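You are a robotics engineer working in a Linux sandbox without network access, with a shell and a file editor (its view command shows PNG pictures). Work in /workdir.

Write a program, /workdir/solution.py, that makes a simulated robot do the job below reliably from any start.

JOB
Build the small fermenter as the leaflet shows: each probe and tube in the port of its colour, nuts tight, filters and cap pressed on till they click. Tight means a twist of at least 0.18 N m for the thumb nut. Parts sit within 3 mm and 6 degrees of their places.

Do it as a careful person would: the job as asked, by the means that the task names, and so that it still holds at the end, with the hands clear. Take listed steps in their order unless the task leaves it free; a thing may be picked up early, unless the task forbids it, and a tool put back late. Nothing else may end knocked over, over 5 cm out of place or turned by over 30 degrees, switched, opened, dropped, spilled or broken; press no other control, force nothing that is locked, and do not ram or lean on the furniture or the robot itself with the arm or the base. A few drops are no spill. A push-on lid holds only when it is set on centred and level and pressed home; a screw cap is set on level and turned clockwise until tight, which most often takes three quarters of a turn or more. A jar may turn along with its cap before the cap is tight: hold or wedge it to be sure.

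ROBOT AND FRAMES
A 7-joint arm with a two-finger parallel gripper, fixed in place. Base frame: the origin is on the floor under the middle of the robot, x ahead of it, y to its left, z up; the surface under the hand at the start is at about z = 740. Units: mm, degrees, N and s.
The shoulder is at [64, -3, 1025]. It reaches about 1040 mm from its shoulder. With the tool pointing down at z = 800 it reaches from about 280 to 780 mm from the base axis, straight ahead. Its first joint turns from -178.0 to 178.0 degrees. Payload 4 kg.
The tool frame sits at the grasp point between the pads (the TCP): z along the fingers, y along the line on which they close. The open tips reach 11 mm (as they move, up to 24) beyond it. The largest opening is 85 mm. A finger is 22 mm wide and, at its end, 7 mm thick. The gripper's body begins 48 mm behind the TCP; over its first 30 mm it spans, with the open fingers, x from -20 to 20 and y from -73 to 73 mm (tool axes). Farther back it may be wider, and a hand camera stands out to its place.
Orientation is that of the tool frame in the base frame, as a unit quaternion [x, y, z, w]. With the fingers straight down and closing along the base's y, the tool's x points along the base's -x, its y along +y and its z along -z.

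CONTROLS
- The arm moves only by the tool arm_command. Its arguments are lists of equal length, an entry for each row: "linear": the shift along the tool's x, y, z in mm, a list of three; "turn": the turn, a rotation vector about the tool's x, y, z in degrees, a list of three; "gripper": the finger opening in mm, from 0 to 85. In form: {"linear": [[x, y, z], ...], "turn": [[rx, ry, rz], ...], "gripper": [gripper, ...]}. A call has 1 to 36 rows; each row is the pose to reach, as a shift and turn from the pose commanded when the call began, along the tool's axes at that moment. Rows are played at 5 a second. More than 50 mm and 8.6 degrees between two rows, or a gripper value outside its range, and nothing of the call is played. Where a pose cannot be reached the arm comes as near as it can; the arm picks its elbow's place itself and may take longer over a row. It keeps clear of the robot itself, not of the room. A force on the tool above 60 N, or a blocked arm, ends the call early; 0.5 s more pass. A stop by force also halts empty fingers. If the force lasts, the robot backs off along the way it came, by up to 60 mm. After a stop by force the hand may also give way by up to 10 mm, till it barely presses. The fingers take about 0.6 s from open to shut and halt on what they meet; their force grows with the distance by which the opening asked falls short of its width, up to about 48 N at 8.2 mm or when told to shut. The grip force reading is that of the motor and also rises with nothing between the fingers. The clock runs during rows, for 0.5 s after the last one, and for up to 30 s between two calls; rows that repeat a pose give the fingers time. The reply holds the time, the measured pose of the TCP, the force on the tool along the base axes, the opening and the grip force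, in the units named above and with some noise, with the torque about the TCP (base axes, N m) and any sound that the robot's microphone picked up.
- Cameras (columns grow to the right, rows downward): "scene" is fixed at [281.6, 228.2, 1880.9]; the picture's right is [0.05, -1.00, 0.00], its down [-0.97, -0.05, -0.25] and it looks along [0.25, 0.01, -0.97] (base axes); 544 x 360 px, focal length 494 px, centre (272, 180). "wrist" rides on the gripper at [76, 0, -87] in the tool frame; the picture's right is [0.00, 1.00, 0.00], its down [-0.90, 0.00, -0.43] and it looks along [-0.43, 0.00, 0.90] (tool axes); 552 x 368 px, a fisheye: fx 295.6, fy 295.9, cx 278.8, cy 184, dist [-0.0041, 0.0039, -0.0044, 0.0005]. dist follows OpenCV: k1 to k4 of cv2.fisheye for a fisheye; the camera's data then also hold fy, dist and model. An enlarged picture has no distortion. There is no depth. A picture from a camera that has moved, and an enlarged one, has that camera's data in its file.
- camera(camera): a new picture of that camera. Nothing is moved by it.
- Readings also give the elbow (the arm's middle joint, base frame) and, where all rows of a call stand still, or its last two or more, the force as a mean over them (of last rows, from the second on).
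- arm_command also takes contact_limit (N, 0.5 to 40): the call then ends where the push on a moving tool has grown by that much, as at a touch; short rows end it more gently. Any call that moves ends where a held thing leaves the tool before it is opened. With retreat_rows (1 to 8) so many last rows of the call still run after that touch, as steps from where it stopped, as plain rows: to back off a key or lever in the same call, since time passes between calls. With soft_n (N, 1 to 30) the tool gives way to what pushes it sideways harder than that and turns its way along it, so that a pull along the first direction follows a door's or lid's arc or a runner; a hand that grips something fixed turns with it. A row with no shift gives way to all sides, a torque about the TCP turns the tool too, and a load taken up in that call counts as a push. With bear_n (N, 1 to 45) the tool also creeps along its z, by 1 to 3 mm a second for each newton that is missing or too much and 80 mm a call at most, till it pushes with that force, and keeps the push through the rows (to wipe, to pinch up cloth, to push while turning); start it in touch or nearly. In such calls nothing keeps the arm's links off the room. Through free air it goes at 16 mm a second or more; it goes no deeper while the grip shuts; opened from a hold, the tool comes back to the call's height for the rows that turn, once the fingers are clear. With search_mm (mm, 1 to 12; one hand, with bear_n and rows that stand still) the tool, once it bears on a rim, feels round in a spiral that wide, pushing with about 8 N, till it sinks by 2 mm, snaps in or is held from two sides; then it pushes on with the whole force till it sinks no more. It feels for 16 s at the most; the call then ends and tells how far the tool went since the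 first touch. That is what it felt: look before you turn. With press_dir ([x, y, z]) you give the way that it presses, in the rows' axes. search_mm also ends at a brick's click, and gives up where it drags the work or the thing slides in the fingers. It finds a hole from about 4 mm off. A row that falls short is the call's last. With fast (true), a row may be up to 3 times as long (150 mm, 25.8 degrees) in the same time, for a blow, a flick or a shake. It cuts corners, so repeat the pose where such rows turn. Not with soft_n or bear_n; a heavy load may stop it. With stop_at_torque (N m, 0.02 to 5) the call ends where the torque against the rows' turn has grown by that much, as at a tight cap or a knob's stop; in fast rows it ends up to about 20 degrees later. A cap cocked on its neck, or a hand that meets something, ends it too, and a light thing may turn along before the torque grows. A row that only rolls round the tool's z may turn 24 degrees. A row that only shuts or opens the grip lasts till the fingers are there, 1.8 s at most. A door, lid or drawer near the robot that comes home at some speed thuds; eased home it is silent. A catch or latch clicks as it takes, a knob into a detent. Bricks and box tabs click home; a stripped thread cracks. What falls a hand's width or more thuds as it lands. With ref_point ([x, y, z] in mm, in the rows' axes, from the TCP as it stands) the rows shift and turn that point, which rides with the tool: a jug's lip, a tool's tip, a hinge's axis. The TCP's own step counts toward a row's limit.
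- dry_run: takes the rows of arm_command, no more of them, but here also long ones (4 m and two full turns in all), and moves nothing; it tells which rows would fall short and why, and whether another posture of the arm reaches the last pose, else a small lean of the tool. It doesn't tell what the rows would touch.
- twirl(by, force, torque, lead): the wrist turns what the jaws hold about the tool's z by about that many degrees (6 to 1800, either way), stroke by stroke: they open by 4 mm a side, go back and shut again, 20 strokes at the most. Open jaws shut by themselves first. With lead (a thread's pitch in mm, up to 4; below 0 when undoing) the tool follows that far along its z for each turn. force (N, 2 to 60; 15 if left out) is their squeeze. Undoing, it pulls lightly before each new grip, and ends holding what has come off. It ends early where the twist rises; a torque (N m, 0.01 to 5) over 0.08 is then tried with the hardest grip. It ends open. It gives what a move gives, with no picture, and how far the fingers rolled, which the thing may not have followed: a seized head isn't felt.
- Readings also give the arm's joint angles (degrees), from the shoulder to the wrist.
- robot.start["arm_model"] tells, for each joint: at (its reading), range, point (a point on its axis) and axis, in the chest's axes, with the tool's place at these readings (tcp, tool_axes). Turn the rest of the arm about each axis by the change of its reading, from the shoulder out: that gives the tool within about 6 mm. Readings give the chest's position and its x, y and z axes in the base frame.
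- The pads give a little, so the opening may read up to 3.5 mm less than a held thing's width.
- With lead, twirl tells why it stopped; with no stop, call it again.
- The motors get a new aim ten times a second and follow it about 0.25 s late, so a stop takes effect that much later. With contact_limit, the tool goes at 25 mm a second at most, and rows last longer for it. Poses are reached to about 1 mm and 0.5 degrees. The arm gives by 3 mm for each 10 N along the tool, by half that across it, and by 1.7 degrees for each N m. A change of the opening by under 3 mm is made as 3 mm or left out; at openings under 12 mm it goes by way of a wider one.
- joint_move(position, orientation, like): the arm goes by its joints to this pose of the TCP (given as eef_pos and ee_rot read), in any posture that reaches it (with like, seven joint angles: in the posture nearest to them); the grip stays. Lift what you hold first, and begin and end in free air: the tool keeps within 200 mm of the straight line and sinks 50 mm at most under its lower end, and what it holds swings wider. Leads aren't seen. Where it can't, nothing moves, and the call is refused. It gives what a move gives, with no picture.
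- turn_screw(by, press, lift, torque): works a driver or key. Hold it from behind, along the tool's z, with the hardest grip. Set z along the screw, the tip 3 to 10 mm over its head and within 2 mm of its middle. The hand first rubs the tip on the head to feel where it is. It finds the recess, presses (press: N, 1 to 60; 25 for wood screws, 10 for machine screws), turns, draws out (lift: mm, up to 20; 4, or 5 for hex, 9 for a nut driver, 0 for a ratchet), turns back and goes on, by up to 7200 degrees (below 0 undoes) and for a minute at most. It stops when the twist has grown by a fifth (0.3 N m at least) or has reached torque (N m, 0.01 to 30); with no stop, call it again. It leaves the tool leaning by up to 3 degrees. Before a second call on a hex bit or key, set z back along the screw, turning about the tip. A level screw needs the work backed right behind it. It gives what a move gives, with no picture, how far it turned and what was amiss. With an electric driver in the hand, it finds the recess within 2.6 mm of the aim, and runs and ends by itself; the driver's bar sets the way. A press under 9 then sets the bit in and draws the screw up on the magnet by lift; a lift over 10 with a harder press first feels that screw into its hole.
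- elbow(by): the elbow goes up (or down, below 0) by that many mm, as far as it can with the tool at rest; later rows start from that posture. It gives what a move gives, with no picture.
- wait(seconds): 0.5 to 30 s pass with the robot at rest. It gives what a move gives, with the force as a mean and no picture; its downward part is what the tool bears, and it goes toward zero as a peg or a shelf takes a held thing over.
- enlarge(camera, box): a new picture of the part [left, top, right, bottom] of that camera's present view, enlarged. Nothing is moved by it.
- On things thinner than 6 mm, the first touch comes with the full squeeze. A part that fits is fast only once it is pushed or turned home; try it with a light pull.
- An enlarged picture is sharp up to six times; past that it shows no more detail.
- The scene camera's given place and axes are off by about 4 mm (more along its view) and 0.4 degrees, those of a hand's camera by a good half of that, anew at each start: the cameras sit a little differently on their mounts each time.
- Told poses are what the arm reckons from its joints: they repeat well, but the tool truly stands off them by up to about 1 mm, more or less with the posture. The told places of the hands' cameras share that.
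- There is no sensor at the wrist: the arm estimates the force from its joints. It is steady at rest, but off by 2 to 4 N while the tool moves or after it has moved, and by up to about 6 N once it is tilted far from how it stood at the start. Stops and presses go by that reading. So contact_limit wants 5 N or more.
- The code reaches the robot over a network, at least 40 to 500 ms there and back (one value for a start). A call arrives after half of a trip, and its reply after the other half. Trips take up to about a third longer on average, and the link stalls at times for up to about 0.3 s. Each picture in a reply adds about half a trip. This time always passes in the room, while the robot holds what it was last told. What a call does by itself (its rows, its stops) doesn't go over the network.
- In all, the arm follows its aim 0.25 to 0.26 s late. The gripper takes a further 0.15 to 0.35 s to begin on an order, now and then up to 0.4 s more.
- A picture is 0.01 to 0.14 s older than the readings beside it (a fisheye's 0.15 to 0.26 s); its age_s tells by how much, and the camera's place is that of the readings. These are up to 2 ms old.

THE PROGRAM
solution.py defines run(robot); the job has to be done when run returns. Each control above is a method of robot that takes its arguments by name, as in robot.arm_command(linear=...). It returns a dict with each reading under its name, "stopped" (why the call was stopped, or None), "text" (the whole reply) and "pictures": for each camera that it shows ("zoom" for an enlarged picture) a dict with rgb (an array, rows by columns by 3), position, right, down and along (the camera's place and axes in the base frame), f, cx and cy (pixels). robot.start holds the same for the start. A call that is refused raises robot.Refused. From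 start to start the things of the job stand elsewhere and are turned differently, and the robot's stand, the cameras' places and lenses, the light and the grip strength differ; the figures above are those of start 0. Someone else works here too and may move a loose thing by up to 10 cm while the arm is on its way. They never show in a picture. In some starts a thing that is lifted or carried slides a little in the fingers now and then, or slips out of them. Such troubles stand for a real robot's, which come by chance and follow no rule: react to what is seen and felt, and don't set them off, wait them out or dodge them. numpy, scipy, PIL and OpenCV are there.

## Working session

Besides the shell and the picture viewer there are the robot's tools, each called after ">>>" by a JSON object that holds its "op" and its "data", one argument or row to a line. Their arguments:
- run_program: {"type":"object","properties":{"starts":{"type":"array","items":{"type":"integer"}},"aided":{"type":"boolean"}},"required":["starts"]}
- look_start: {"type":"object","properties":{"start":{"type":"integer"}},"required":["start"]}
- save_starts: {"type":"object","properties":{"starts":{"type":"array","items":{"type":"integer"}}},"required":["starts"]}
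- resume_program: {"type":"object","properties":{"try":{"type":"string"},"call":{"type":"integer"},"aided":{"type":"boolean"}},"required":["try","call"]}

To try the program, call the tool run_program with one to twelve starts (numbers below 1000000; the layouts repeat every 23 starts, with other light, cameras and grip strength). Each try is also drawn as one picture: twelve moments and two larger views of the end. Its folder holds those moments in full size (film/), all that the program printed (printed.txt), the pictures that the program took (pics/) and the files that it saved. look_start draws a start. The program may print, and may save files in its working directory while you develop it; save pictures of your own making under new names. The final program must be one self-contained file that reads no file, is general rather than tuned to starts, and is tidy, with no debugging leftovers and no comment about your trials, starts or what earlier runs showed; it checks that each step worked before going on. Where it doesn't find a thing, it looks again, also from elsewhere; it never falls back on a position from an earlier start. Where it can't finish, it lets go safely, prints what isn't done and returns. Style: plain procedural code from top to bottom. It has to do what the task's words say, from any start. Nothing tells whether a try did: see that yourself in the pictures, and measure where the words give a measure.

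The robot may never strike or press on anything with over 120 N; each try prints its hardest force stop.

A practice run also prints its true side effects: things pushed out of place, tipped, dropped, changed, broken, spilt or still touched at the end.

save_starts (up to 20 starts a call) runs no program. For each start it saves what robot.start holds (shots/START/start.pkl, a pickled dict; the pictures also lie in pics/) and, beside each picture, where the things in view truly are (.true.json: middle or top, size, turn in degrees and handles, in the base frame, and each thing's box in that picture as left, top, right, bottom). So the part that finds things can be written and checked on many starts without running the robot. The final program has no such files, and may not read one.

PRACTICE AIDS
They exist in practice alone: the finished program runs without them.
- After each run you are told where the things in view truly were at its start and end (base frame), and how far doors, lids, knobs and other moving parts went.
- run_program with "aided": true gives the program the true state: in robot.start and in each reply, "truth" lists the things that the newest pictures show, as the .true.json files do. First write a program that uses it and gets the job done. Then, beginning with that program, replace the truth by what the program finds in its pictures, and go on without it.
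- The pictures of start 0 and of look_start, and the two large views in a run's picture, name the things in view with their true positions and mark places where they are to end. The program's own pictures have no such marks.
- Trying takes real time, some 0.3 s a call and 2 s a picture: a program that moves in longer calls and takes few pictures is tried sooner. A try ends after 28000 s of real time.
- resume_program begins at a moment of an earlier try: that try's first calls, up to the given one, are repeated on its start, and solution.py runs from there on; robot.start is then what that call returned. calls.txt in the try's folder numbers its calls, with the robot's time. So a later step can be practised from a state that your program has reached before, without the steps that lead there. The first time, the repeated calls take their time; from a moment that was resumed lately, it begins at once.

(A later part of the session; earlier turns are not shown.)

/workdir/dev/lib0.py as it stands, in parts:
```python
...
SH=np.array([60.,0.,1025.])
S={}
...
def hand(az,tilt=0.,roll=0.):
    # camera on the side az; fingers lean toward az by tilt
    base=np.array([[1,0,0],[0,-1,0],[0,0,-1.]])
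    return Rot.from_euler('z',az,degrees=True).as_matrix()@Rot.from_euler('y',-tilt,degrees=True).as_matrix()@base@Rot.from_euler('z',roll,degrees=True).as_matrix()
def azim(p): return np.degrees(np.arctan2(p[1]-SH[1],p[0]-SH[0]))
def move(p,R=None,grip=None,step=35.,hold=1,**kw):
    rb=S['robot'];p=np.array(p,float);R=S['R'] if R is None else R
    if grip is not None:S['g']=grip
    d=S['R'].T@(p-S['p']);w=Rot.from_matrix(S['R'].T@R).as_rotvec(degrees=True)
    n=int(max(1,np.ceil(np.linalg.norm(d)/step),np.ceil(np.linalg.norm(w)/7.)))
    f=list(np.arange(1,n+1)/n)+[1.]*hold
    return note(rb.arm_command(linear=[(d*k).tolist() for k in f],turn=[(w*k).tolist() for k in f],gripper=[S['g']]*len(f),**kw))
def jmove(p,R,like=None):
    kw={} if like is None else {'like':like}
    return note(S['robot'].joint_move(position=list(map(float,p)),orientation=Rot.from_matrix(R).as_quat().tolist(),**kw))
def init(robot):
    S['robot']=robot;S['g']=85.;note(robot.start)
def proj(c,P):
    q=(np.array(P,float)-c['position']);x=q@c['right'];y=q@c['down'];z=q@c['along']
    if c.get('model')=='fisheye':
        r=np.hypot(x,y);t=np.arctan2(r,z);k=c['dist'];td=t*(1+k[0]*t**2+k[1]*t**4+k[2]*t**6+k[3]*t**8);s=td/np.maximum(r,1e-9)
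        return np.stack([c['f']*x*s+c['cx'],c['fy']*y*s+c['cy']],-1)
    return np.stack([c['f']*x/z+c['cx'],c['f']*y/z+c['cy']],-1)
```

View /workdir/v/a.png

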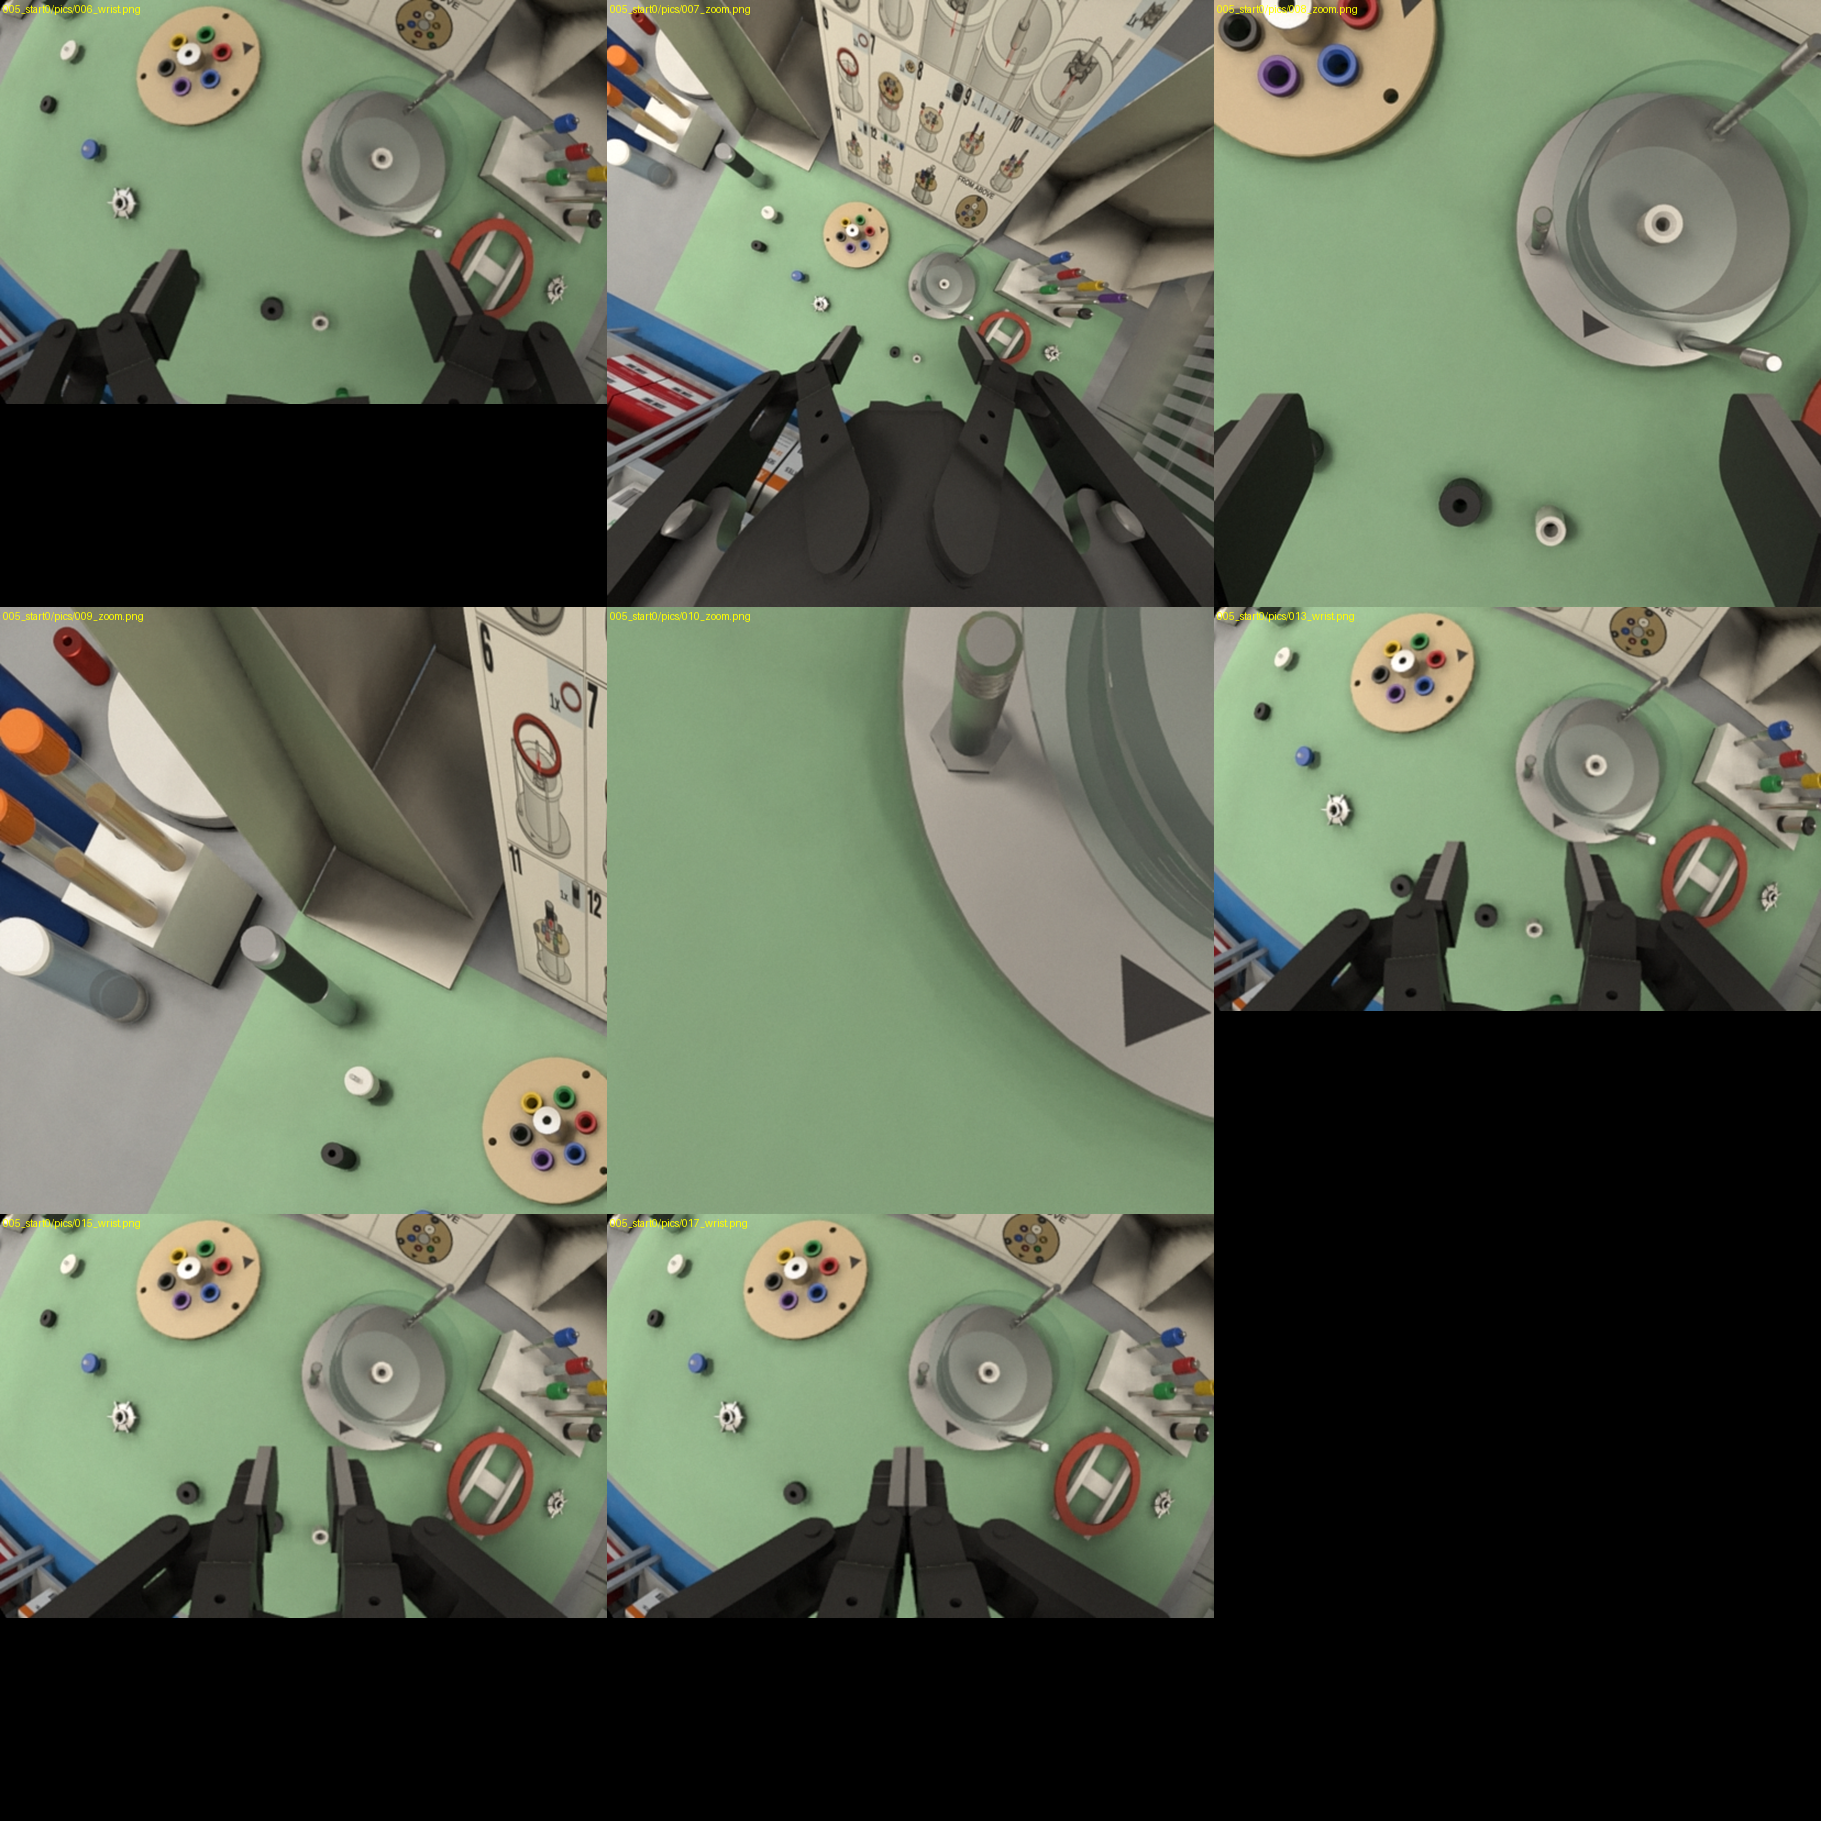

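```bash
cd /workdir; cat >> dev/lib0.py <<'E'
CAMP=np.array([76,0,-87.]);CAMA=np.array([-0.4304,0,0.9027])
def wristcam():
    c=dict(S['robot'].start['pictures']['wrist']);st=S['robot'].start
    R0=Rot.from_quat(st['ee_rot']).as_matrix();p0=np.array(st['eef_pos']);M=S['R']@R0.T
    c['position']=S['p']+M@(c['position']-p0)
    for k in('right','down','along'):c[k]=M@c[k]
    return c
def zoom(P,rad,name=None,cam='wrist'):
    c=wristcam() if cam=='wrist' else S['robot'].start['pictures']['scene']
    uv=proj(c,P);h=max(46 if cam=='wrist' else 45,c['f']*rad/np.linalg.norm(np.array(P)-c['position']))
    H,W=c['rgb'].shape[:2]
    b=[max(0,uv[0]-h),max(0,uv[1]-h),min(W,uv[0]+h),min(H,uv[1]+h)]
    if cam=='scene':b=[max(0,uv[0]-h),max(0,uv[1]-h*.66),min(W,uv[0]+h),min(H,uv[1]+h*.66)]
    z=S['robot'].enlarge(camera=cam,box=[int(round(x)) for x in b])['pictures']['zoom']
    if name:
        z['tp']=S['p'].copy();z['tR']=S['R'].copy();z['P']=np.array(P,float);z['q']=S['r'].get('joint angles');pickle.dump(z,open(name+'.pkl','wb'))
    return z
def viewpose(P,dist,R,up=10):
    a=Rot.from_euler('y',up,degrees=True).apply(CAMA)
    return np.array(P,float)-R@(CAMP+dist*a)
E
cat > dev/e2.py <<'E'
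def run(robot):
    init(robot)
    p=[450,300,1050]
    jmove(p,hand(azim(p),0),like=[27,20,0,80,0,80,0])
    P=np.array([619,414,750.]);k=0
    a=azim(P)
    for az,t,roll in [(0,25,0),(0,25,40),(0,25,-40),(0,45,0),(0,5,0),(60,15,0),(-60,15,0),(0,25,0)]:
        R=hand(a+az,t,roll);p=viewpose(P,230,R)
        move((p+S['p'])/2,Rot.from_matrix([R,S['R']]).mean().as_matrix());r=move(p,R,hold=2);print(np.round(S['p']-p,1),r['stopped'],r['joint angles'])
        zoom(P,90,'plate%d'%k);zoom(P,50,'plateb%d'%k);k+=1
    P=np.array([603,162,810.]);k=0;a=azim(P)
    for az,t,roll in [(0,25,0),(0,55,0),(70,10,0),(-70,10,0),(0,0,0)]:
        R=hand(a+az,t,roll);p=viewpose(P,270,R)
        move((p+S['p'])/2+[0,0,30],Rot.from_matrix([R,S['R']]).mean().as_matrix());r=move(p,R,hold=2);print(np.round(S['p']-p,1),r['stopped'],r['joint angles'])
        zoom(P,110,'ves%d'%k);zoom([603,162,760],30,'vesb%d'%k);k+=1
    # hand seen from above
    move([450,200,1150],hand(20,45))
    move([500,200,1300],hand(0,80))
    for g in (85,30,10):
        move(S['p'],hand(0,90),grip=g,hold=3);zoom(S['p']-S['R'][:,2]*50,130,'hand%d'%g,'scene')
    move(S['p'],hand(0,90,90),hold=3);zoom(S['p']-S['R'][:,2]*50,130,'handside','scene')
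    move(S['p'],hand(0,90,0),grip=85,hold=0)
    p=[450,200,1100]
    move(p,hand(azim(p),20))
    jmove(p,hand(azim(p)+180,20*0))
    for n,P,rad in [('nut',[398,190,747],20),('sleeve',[412,135,750],20),('imp',[421,414,749],28),('ring',[557,-37,752],75),('rackA',[695,-10,825],65),('rackB',[690,-105,825],65),('ves',[603,162,810],100),('plate',[619,414,756],85),('motor',[632,705,776],50)]:
        a=azim(P);R=hand(a+180,-45 if n!='imp' else -35);p=viewpose(P,max(200,rad*3.),R,up=0)
        move((p+S['p'])/2+[0,0,60],Rot.from_matrix([R,S['R']]).mean().as_matrix());r=move(p,R,hold=2);print(n,p,np.round(S['p']-p,1),r['stopped'],r['joint angles'])
        zoom(P,rad,'side_'+n)
E
python3 - <<'E'
import sys;sys.path.insert(0,'/workdir/dev')
from lib0 import *
for n,P,rad in [('nut',[398,190,747],20),('sleeve',[412,135,750],20),('imp',[421,414,749],28),('ring',[557,-37,752],75),('rackA',[695,-10,825],65),('rackB',[690,-105,825],65),('ves',[603,162,810],100),('plate',[619,414,756],85),('motor',[632,705,776],50)]:
  for t in (-20,-30):
    a=azim(P);R=hand(a+180,t);p=viewpose(P,max(200,rad*3.),R,up=0);print(n,t,p.round(),(p+R@CAMP).round(),(p-310*R[:,2]).round(),np.linalg.norm(p-310*R[:,2]-SH).round())
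E
```

```text
nut -20 [362. 170. 831.] [274. 120. 887.] [ 269.  118. 1123.] 259.0
nut -30 [350. 163. 823.] [254. 109. 860.] [ 215.   87. 1091.] 189.0
sleeve -20 [373. 120. 834.] [279.  84. 890.] [ 274.   82. 1126.] 251.0
sleeve -30 [360. 115. 826.] [258.  76. 863.] [ 215.   60. 1094.] 180.0
imp -20 [394. 383. 833.] [327. 306. 889.] [ 324.  303. 1125.] 414.0
imp -30 [385. 372. 825.] [313. 290. 862.] [ 283.  255. 1093.] 346.0
ring -20 [498. -33. 854.] [397. -25. 910.] [ 392.  -25. 1145.] 354.0
ring -30 [481. -31. 842.] [372. -23. 879.] [ 327.  -20. 1111.] 281.0
rackA -20 [654.  -9. 909.] [552.  -8. 965.] [ 548.   -8. 1201.] 518.0
rackA -30 [640.  -9. 901.] [530.  -7. 938.] [ 485.   -7. 1169.] 448.0
rackB -20 [649. -98. 909.] [549. -82. 965.] [ 545.  -81. 1201.] 522.0
rackB -30 [635. -96. 901.] [527. -78. 938.] [ 482.  -70. 1169.] 452.0
ves -20 [495. 130. 965.] [ 398.  101. 1020.] [ 393.   99. 1256.] 417.0
ves -30 [471. 123. 943.] [366.  91. 980.] [ 322.   78. 1211.] 331.0
plate -20 [554. 366. 879.] [473. 306. 935.] [ 469.  303. 1170.] 529.0
plate -30 [538. 354. 863.] [450. 289. 900.] [ 413.  262. 1132.] 453.0
motor -20 [606. 673. 860.] [542. 594. 916.] [ 539.  590. 1152.] 771.0
motor -30 [597. 662. 852.] [528. 577. 889.] [ 499.  542. 1120.] 704.0
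```

```bash
cd /workdir; python3 - <<'E'
s=open('dev/e2.py').read()
i=s.index("    jmove(p,hand(azim(p)+180")
s=s[:i]+'''    move(p,hand(azim(p)+90,0))
    for n,P,rad,da in [('ring',[557,-37,752],75,-90),('nut',[398,190,747],20,90),('sleeve',[412,135,750],20,90),('imp',[421,414,749],28,90),('rackA',[695,-10,825],65,150),('rackB',[690,-105,825],65,150),('ves',[603,162,810],100,150),('plate',[619,414,756],85,150),('wf',[575,600,750],70,170),('motor',[632,705,776],50,170)]:
        a=azim(P)
        if da<0:continue
        R=hand(a+da,-30);p=viewpose(P,max(200,rad*3.),R,up=0)
        move([S['p'][0],S['p'][1],1000]);move([p[0],p[1],1000],R);r=move(p,R,hold=2);print(n,p,np.round(S['p']-p,1),r['stopped'],r['joint angles'])
        zoom(P,rad,'side_'+n)
        robot.camera(camera='wrist')
'''
open('dev/e2.py','w').write(s)
E
cat dev/lib0.py dev/e2.py > solution.py
```

```text
(no output)
```

>>> {"op": "run_program", "data": {
  "starts": [0]
}}

```text
start 0: the program crashed; ended at 106 s after 80 calls; force stops 0; side effects: none; picture: runs/006_start0/film.png
truly, at the start (base frame, mm): fermenter vessel middle [603.0, 162.0, 808.0], turned -96.0 degrees; stirrer shaft middle [669.0, -58.0, 812.0], turned -92.0 degrees; impeller middle [421.0, 414.0, 749.0], turned 115.0 degrees; impeller middle [579.0, -166.0, 749.0], turned -56.0 degrees; spacer sleeve middle [412.0, 135.0, 750.0], turned -161.0 degrees; gasket ring middle [557.0, -37.0, 754.0], turned -96.0 degrees; head plate middle [619.0, 414.0, 756.0], turned 38.0 degrees; air sparger middle [720.0, 12.0, 811.0], turned -92.0 degrees; harvest tube middle [670.0, -10.0, 803.0], turned -92.0 degrees; acidity probe middle [717.0, -35.0, 801.0], turned -92.0 degrees; oxygen probe middle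 [716.0, -83.0, 801.0], turned -92.0 degrees; temperature probe middle [715.0, -131.0, 801.0], turned -92.0 degrees; exhaust condenser middle [667.0, -106.0, 793.0], turned -92.0 degrees; stirrer motor middle [632.0, 705.0, 776.0], turned 111.0 degrees; thumb nut middle [398.0, 190.0, 747.0], turned 23.0 degrees; thumb nut middle [480.0, 622.0, 747.0], turned 14.0 degrees
truly, at the end (base frame, mm): fermenter vessel middle [603.0, 162.0, 808.0], turned -96.0 degrees; stirrer shaft middle [669.0, -58.0, 812.0], turned -92.0 degrees; impeller middle [421.0, 414.0, 749.0], turned 115.0 degrees; impeller middle [579.0, -166.0, 749.0], turned -56.0 degrees; spacer sleeve middle [412.0, 135.0, 750.0], turned -161.0 degrees; gasket ring middle [557.0, -37.0, 754.0], turned -96.0 degrees; head plate middle [619.0, 414.0, 756.0], turned 38.0 degrees; air sparger middle [720.0, 12.0, 811.0], turned -92.0 degrees; harvest tube middle [670.0, -10.0, 803.0], turned -92.0 degrees; acidity probe middle [717.0, -35.0, 801.0], turned -92.0 degrees; oxygen probe middle [716.0, -83.0, 801.0], turned -92.0 degrees; temperature probe middle [715.0, -131.0, 801.0], turned -92.0 degrees; exhaust condenser middle [667.0, -106.0, 793.0], turned -92.0 degrees; stirrer motor middle [632.0, 705.0, 776.0], turned 111.0 degrees; thumb nut middle [398.0, 190.0, 747.0], turned 23.0 degrees; thumb nut middle [480.0, 622.0, 747.0], turned 14.0 degrees
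[0.6 0.7 0.9] None [34.3, 38.4, -3.2, 92.9, 4.5, 24.1, -3.3]
[ 0.6 -0.1  0.1] None [42.1, 38.4, 7.4, 92.7, -10.1, 24.5, -32.8]
[ 0.2  0.1 -0.2] None [27.3, 39.3, -12.9, 92.5, 19.1, 24.7, 25.3]
[ 0.4 -0.2 -0.9] None [35.2, 39.5, -1.3, 121.1, -0.6, -25.6, 1.5]
[ 0.6 -0.2 -0.7] None [36.8, 53.8, 1.3, 51.5, -1.5, 69.8, 0.8]
[-0.3 -0.5 -0.5] None [18.8, 56.0, -19.7, 52.9, 2.4, 66.9, 66.2]
[-0.2 -0.4  0.4] None [57.2, 55.4, 27.0, 54.4, -8.7, 67.0, -62.8]
[-0.2 -0.3  0.1] None [35.4, 38.2, -1.2, 93.7, 0.9, 23.0, -0.4]
[-0.7  0.7 -0. ] None [20.0, 14.4, 4.1, 112.1, -1.9, 28.4, 1.6]
[15.6  4.9 28.3] None [-0.8, 14.2, -20.6, 144.9, -12.4, -26.7, 13.1]
[-0.1 -0.6 -0.6] None [-18.8, 46.5, -57.4, 69.2, 29.4, 77.3, 54.5]
[-0.3  0.3 -0. ] None [16.4, 36.3, -16.5, 70.0, 20.2, 74.8, -88.4]
[-0.2  0.1  0.4] None [-0.2, 41.8, -35.3, 63.8, 22.8, 80.8, -15.0]
nut [370.80432119 238.37968125 822.96801627] [ 35.  -17.2 174. ] None [175.4, -43.3, 95.7, 96.5, 52.9, 95.7, 32.3]
sleeve [392.12616082 186.81919548 825.96801627] [ 13.   28.6 164.9] None [175.4, -48.1, 90.3, 98.1, 57.0, 100.5, 26.3]
imp [379.16981325 450.47511453 824.96801627] [  27.  -233.1  174.7] None [175.2, -48.3, 88.7, 96.9, 57.1, 102.0, 26.6]
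Traceback (most recent call last):
  File "solution.py", line 82, in run
    zoom(P,rad,'side_'+n)
    ~~~~^^^^^^^^^^^^^^^^^
  File "solution.py", line 45, in zoom
    z=S['robot'].enlarge(camera=cam,box=[int(round(x)) for x in b])['pictures']['zoom']
      ~~~~~~~~~~~~~~~~~~^^^^^^^^^^^^^^^^^^^^^^^^^^^^^^^^^^^^^^^^^^^
Refused: -47 is not a number from 0 to 368
```

```bash
cd /workdir; cat > dev/pk.py <<'E'
import pickle,sys,numpy as np
sys.path.insert(0,'/workdir')
from PIL import Image,ImageDraw
def sheet(ims,out,cols=3,scale=1.,labels=None):
    ims=[Image.fromarray(i) if isinstance(i,np.ndarray) else i for i in ims]
    ims=[i.resize((int(i.width*scale),int(i.height*scale)),Image.LANCZOS) for i in ims]
    w=max(i.width for i in ims);h=max(i.height for i in ims);rows=(len(ims)+cols-1)//cols
    M=Image.new('RGB',(w*cols,h*rows))
    for k,i in enumerate(ims):
        M.paste(i,((k%cols)*w,(k//cols)*h))
        if labels:ImageDraw.Draw(M).text(((k%cols)*w+3,(k//cols)*h+3),str(labels[k]),fill=(255,255,0))
    M.save(out)
if __name__=='__main__':
    sheet([pickle.load(open(f,'rb'))['rgb'] for f in sys.argv[4:]],sys.argv[1],int(sys.argv[2]),float(sys.argv[3]),[f.split('/')[-1] for f in sys.argv[4:]])
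E
R=runs/006_start0; python3 dev/pk.py v/a.png 3 1 $R/plate0.pkl $R/plateb0.pkl $R/plateb4.pkl $R/ves0.pkl $R/vesb0.pkl $R/ves4.pkl $R/hand85.pkl $R/hand30.pkl $R/handside.pkl
```

```text
(no output)
```

View /workdir/v/a.png

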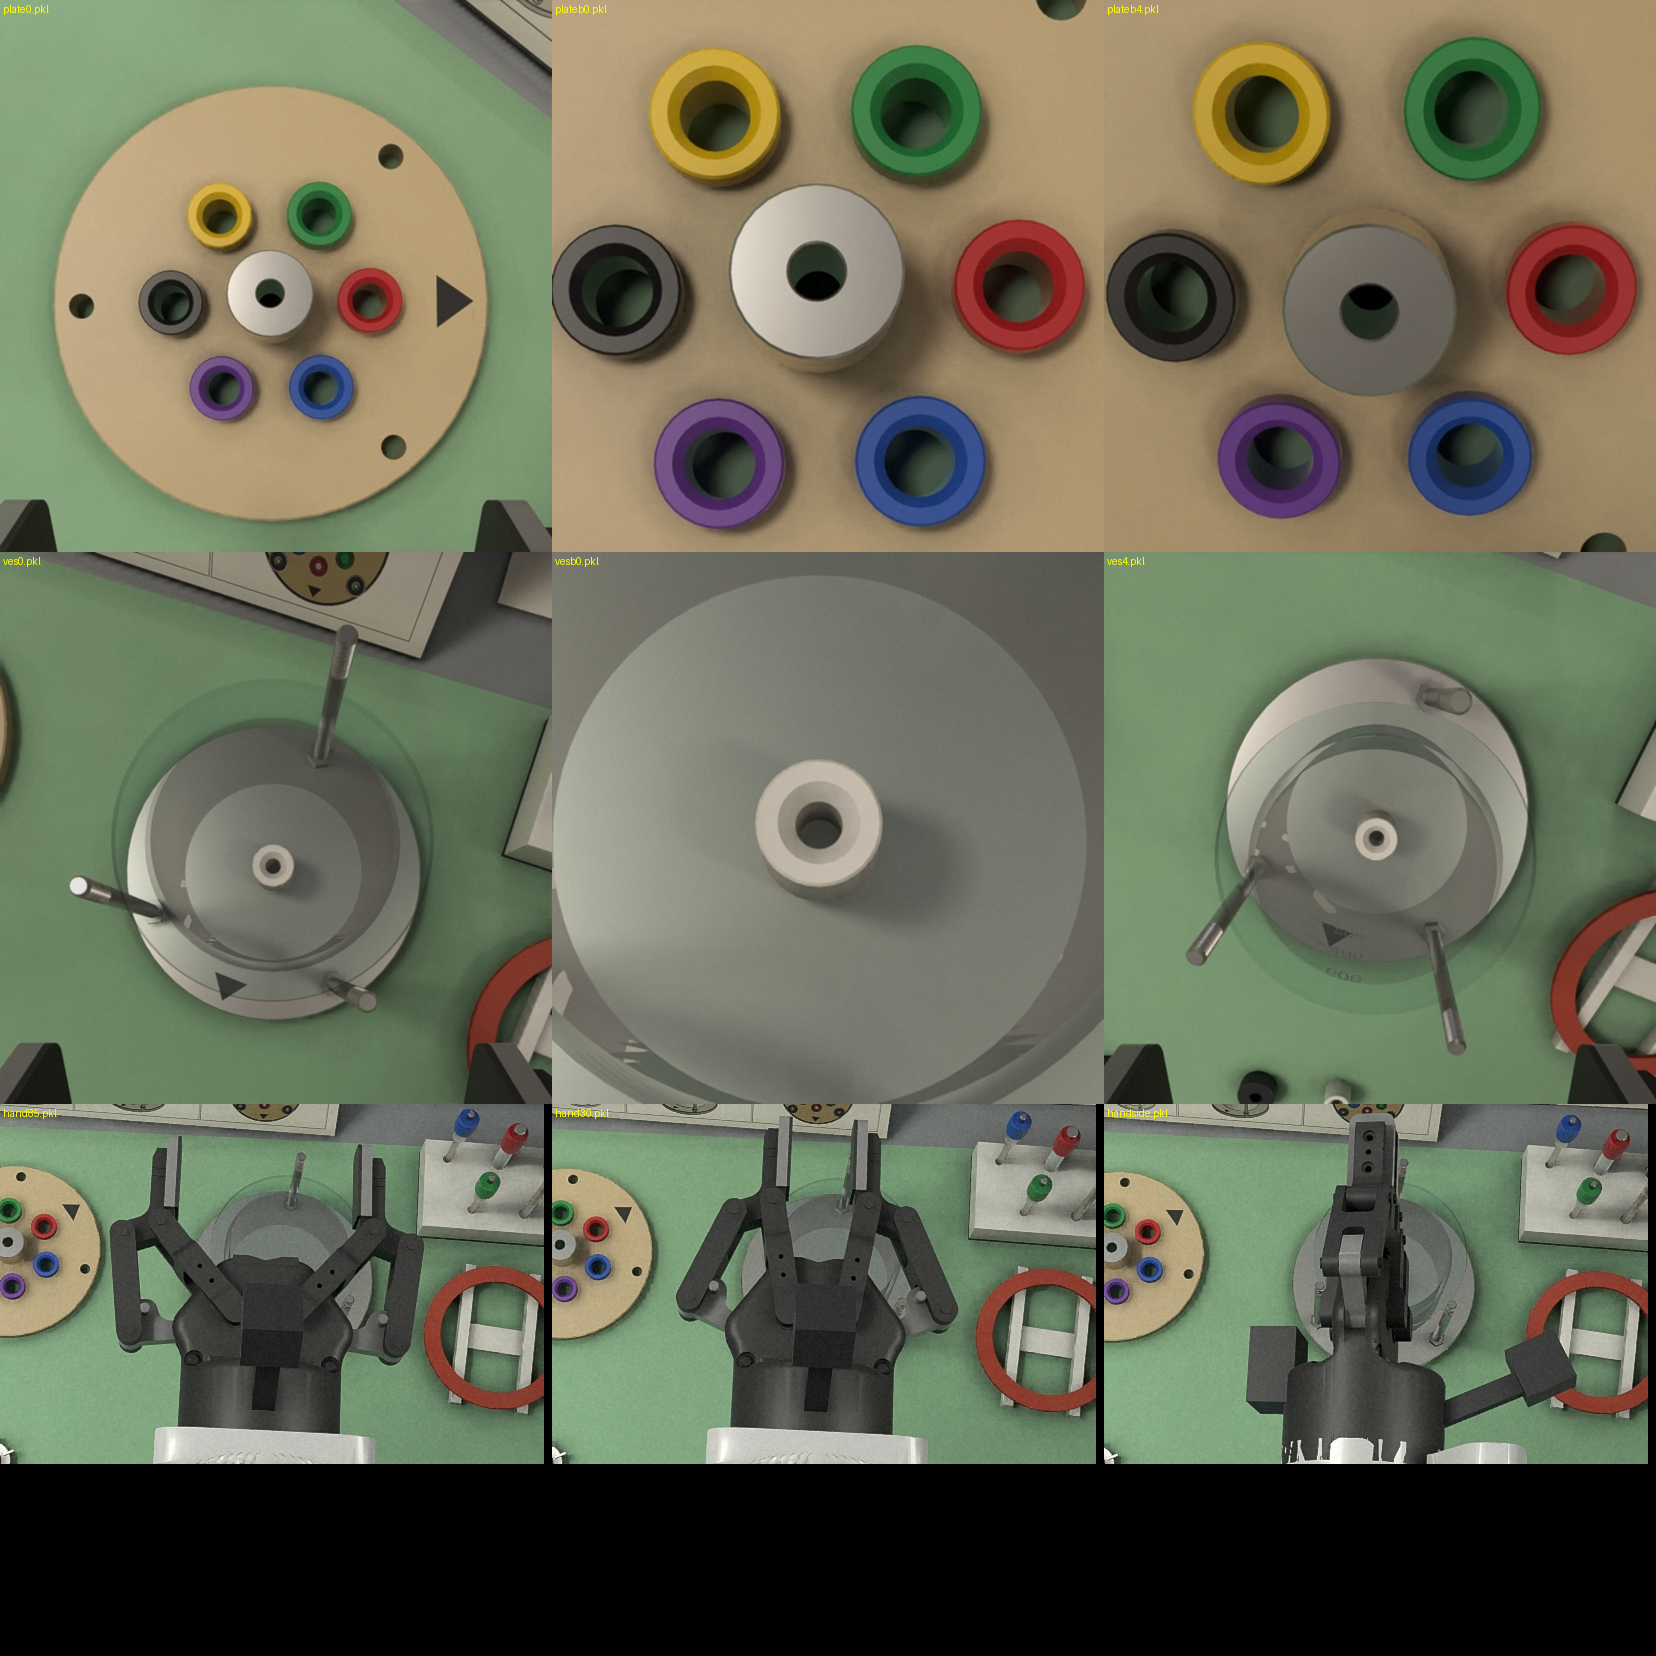

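```bash
cd /workdir; cat > dev/rect.py <<'E'
import pickle,sys,numpy as np,cv2
sys.path.insert(0,'/workdir/dev')
from lib0 import proj
from pk import sheet
def rect(c,O,ex,ey,xr,yr,s=6,grid=10,gamma=1.):
    xs=np.arange(xr[0],xr[1],1/s);ys=np.arange(yr[1],yr[0],-1/s)
    X,Y=np.meshgrid(xs,ys);P=np.array(O)+X[...,None]*np.array(ex)+Y[...,None]*np.array(ey)
    uv=(proj(c,P)-0.5).astype(np.float32)
    im=cv2.remap(c['rgb'],uv[...,0],uv[...,1],cv2.INTER_CUBIC)
    im=(255*(im/255.)**gamma).astype(np.uint8)
    o=im.copy()
    for x in np.arange(np.ceil(xr[0]/grid)*grid,xr[1],grid):
        u=int(round((x-xr[0])*s));cv2.line(o,(u,0),(u,len(ys)),(255,255,0),1)
    for y in np.arange(np.ceil(yr[0]/grid)*grid,yr[1],grid):
        v=int(round((yr[1]-y)*s));cv2.line(o,(0,v),(len(xs),v),(255,255,0),1)
    im=cv2.addWeighted(im,.7,o,.3,0)
    for x in np.arange(np.ceil(xr[0]/grid)*grid,xr[1],grid):
        cv2.putText(im,'%d'%x,(int((x-xr[0])*s)-8,len(ys)-3),0,.35,(255,0,0))
    for y in np.arange(np.ceil(yr[0]/grid)*grid,yr[1],grid):
        cv2.putText(im,'%d'%y,(1,int((yr[1]-y)*s)+3),0,.35,(255,0,0))
    return im
def side(c,xy,w,zr,s=6,grid=10,gamma=1.):
    d=np.array([xy[0],xy[1],0.])-c['position']*[1,1,0];d/=np.linalg.norm(d)
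    return rect(c,[xy[0],xy[1],0],[d[1],-d[0],0],[0,0,1],(-w,w),zr,s,grid,gamma)
def L(f):return pickle.load(open(f,'rb'))
E
python3 - <<'E'
import sys;sys.path.insert(0,'/workdir/dev')
from rect import *
R='runs/006_start0/'
o=[]
for n in('hand30','hand10'):
    c=L(R+n+'.pkl');o.append(rect(c,c['tp'],c['tR'][:,1],c['tR'][:,2],(-80,80),(-150,35),3.8,10,.6))
c=L(R+'handside.pkl');o.append(rect(c,c['tp'],c['tR'][:,0],c['tR'][:,2],(-70,110),(-150,35),3.8,10,.6))
sheet(o,'v/a.png',3)
E
cat > dev/e3.py <<'E'
def run(robot):
    init(robot)
    for n,P,rad,da,t in [('nut',[480,622,747],20,180,-30),('wf',[575,640,750],60,180,-30),('motor',[632,705,776],50,180,-30),('imp',[421,414,749],28,140,-30),('bf',[458,495,749],28,140,-30),('plate',[619,414,756],85,180,-30),('ves',[603,162,810],100,180,-25),('rackA',[695,-10,825],65,180,-30),('rackB',[690,-105,825],65,180,-30),('ring',[557,-37,752],75,130,-25),('sleeve',[412,135,750],20,90,-30),('cap',[320,62,750],30,70,-30)]:
        a=azim(P)
        R=hand(a+da,t);p=viewpose(P,max(200,rad*3.),R,up=0)
        move([S['p'][0],S['p'][1],1000])
        try:
            jmove([p[0],p[1],1000],R,like=[a,20,0,100,0,90,min(da,170)]);r=move(p,R,hold=2);print(n,p.round(),np.round(S['p']-p,1),r['stopped'],r['joint angles'])
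            zoom(P,rad,'side_'+n)
        except robot.Refused as e:print(n,e)
E
cat dev/lib0.py dev/e3.py > solution.py
```

```text
(no output)
```

>>> {"op": "run_program", "data": {
  "starts": [0],
  "aided": true
}}

```text
start 0: the program ran to its end; ended at 96 s after 48 calls; force stops 0; side effects: none; picture: runs/007_start0/film.png
truly, at the start (base frame, mm): fermenter vessel middle [603.0, 162.0, 808.0], turned -96.0 degrees; stirrer shaft middle [669.0, -58.0, 812.0], turned -92.0 degrees; impeller middle [421.0, 414.0, 749.0], turned 115.0 degrees; impeller middle [579.0, -166.0, 749.0], turned -56.0 degrees; spacer sleeve middle [412.0, 135.0, 750.0], turned -161.0 degrees; gasket ring middle [557.0, -37.0, 754.0], turned -96.0 degrees; head plate middle [619.0, 414.0, 756.0], turned 38.0 degrees; air sparger middle [720.0, 12.0, 811.0], turned -92.0 degrees; harvest tube middle [670.0, -10.0, 803.0], turned -92.0 degrees; acidity probe middle [717.0, -35.0, 801.0], turned -92.0 degrees; oxygen probe middle [716.0, -83.0, 801.0], turned -92.0 degrees; temperature probe middle [715.0, -131.0, 801.0], turned -92.0 degrees; exhaust condenser middle [667.0, -106.0, 793.0], turned -92.0 degrees; stirrer motor middle [632.0, 705.0, 776.0], turned 111.0 degrees; thumb nut middle [398.0, 190.0, 747.0], turned 23.0 degrees; thumb nut middle [480.0, 622.0, 747.0], turned 14.0 degrees
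truly, at the end (base frame, mm): fermenter vessel middle [603.0, 162.0, 808.0], turned -96.0 degrees; stirrer shaft middle [669.0, -58.0, 812.0], turned -92.0 degrees; impeller middle [421.0, 414.0, 749.0], turned 115.0 degrees; impeller middle [579.0, -166.0, 749.0], turned -56.0 degrees; spacer sleeve middle [412.0, 135.0, 750.0], turned -161.0 degrees; gasket ring middle [557.0, -37.0, 754.0], turned -96.0 degrees; head plate middle [619.0, 414.0, 756.0], turned 38.0 degrees; air sparger middle [720.0, 12.0, 811.0], turned -92.0 degrees; harvest tube middle [670.0, -10.0, 803.0], turned -92.0 degrees; acidity probe middle [717.0, -35.0, 801.0], turned -92.0 degrees; oxygen probe middle [716.0, -83.0, 801.0], turned -92.0 degrees; temperature probe middle [715.0, -131.0, 801.0], turned -92.0 degrees; exhaust condenser middle [667.0, -106.0, 793.0], turned -92.0 degrees; stirrer motor middle [632.0, 705.0, 776.0], turned 111.0 degrees; thumb nut middle [398.0, 190.0, 747.0], turned 23.0 degrees; thumb nut middle [480.0, 622.0, 747.0], turned 14.0 degrees
nut [449. 576. 823.] [-0.5 -0.6 -0.5] None [37.9, 52.9, -32.5, 85.0, 60.7, 26.9, 133.2]
wf [540. 597. 826.] [ 0.9 -0.2 -0.7] None [34.8, 61.1, -36.6, 66.8, 54.5, 35.7, 145.9]
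motor [597. 662. 852.] [-0.6  0.8  0. ] None [37.8, 82.9, -89.1, 33.0, -83.9, -67.0, -21.8]
imp [366. 405. 825.] [-0.7  0.4 -0.4] None [74.6, 36.5, 9.4, 113.2, 55.6, 24.0, 70.9]
bf [404. 484. 825.] [ 0.4  0.1 -0.2] None [68.4, 43.0, 2.6, 96.6, 47.5, 31.0, 85.4]
plate [538. 354. 863.] [ 0.7 -0.1  0.3] None [20.7, 37.0, -22.9, 104.9, 54.5, 15.9, 131.0]
ves [482. 126. 954.] [-0.4  0.8 -0. ] None [-19.6, 14.2, -43.0, 119.8, 25.6, 26.7, 155.6]
rackA [640.  -9. 901.] [0.2 0.8 0.4] None [-24.1, 33.7, -33.8, 105.5, 54.2, 22.9, 132.3]
rackB [635. -96. 901.] [ 0.4  0.2 -0.7] None [-34.5, 35.2, -37.1, 104.6, 57.5, 24.8, 130.0]
ring [517.  18. 848.] [-0.3 -0.4  0.4] None [27.6, 31.3, 13.4, 113.7, 33.3, 31.5, 81.4]
sleeve [392. 187. 826.] [ 0.1 -0.6  0.2] None [53.7, 37.9, 5.6, 108.9, 29.3, 52.2, 40.0]
cap [326. 117. 826.] [ 0.5 -0.7 -0.4] None [44.3, 34.9, 1.3, 116.4, 22.7, 54.4, 23.0]
```

View /workdir/v/a.png

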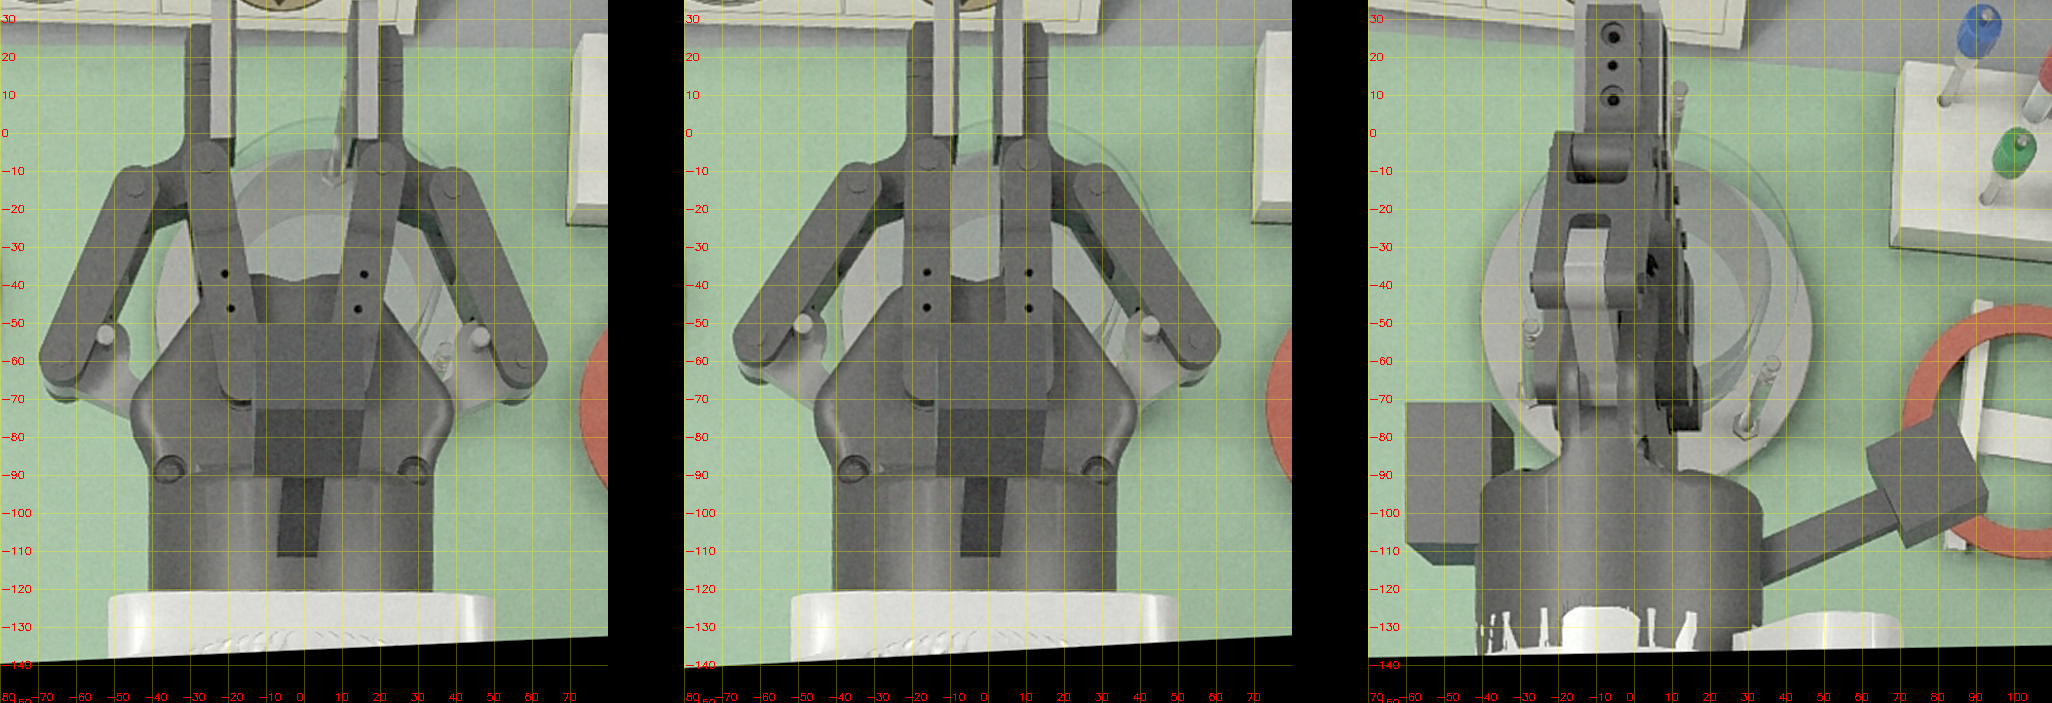

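```bash
cd /workdir; python3 - <<'E'
import sys;sys.path.insert(0,'/workdir/dev')
from rect import *
R='runs/007_start0/'
sheet([L(R+'side_%s.pkl'%n)['rgb'] for n in 'nut wf motor imp bf plate ves rackA rackB ring sleeve cap'.split()],'v/a.png',4,.9)
E
```

```text
(no output)
```

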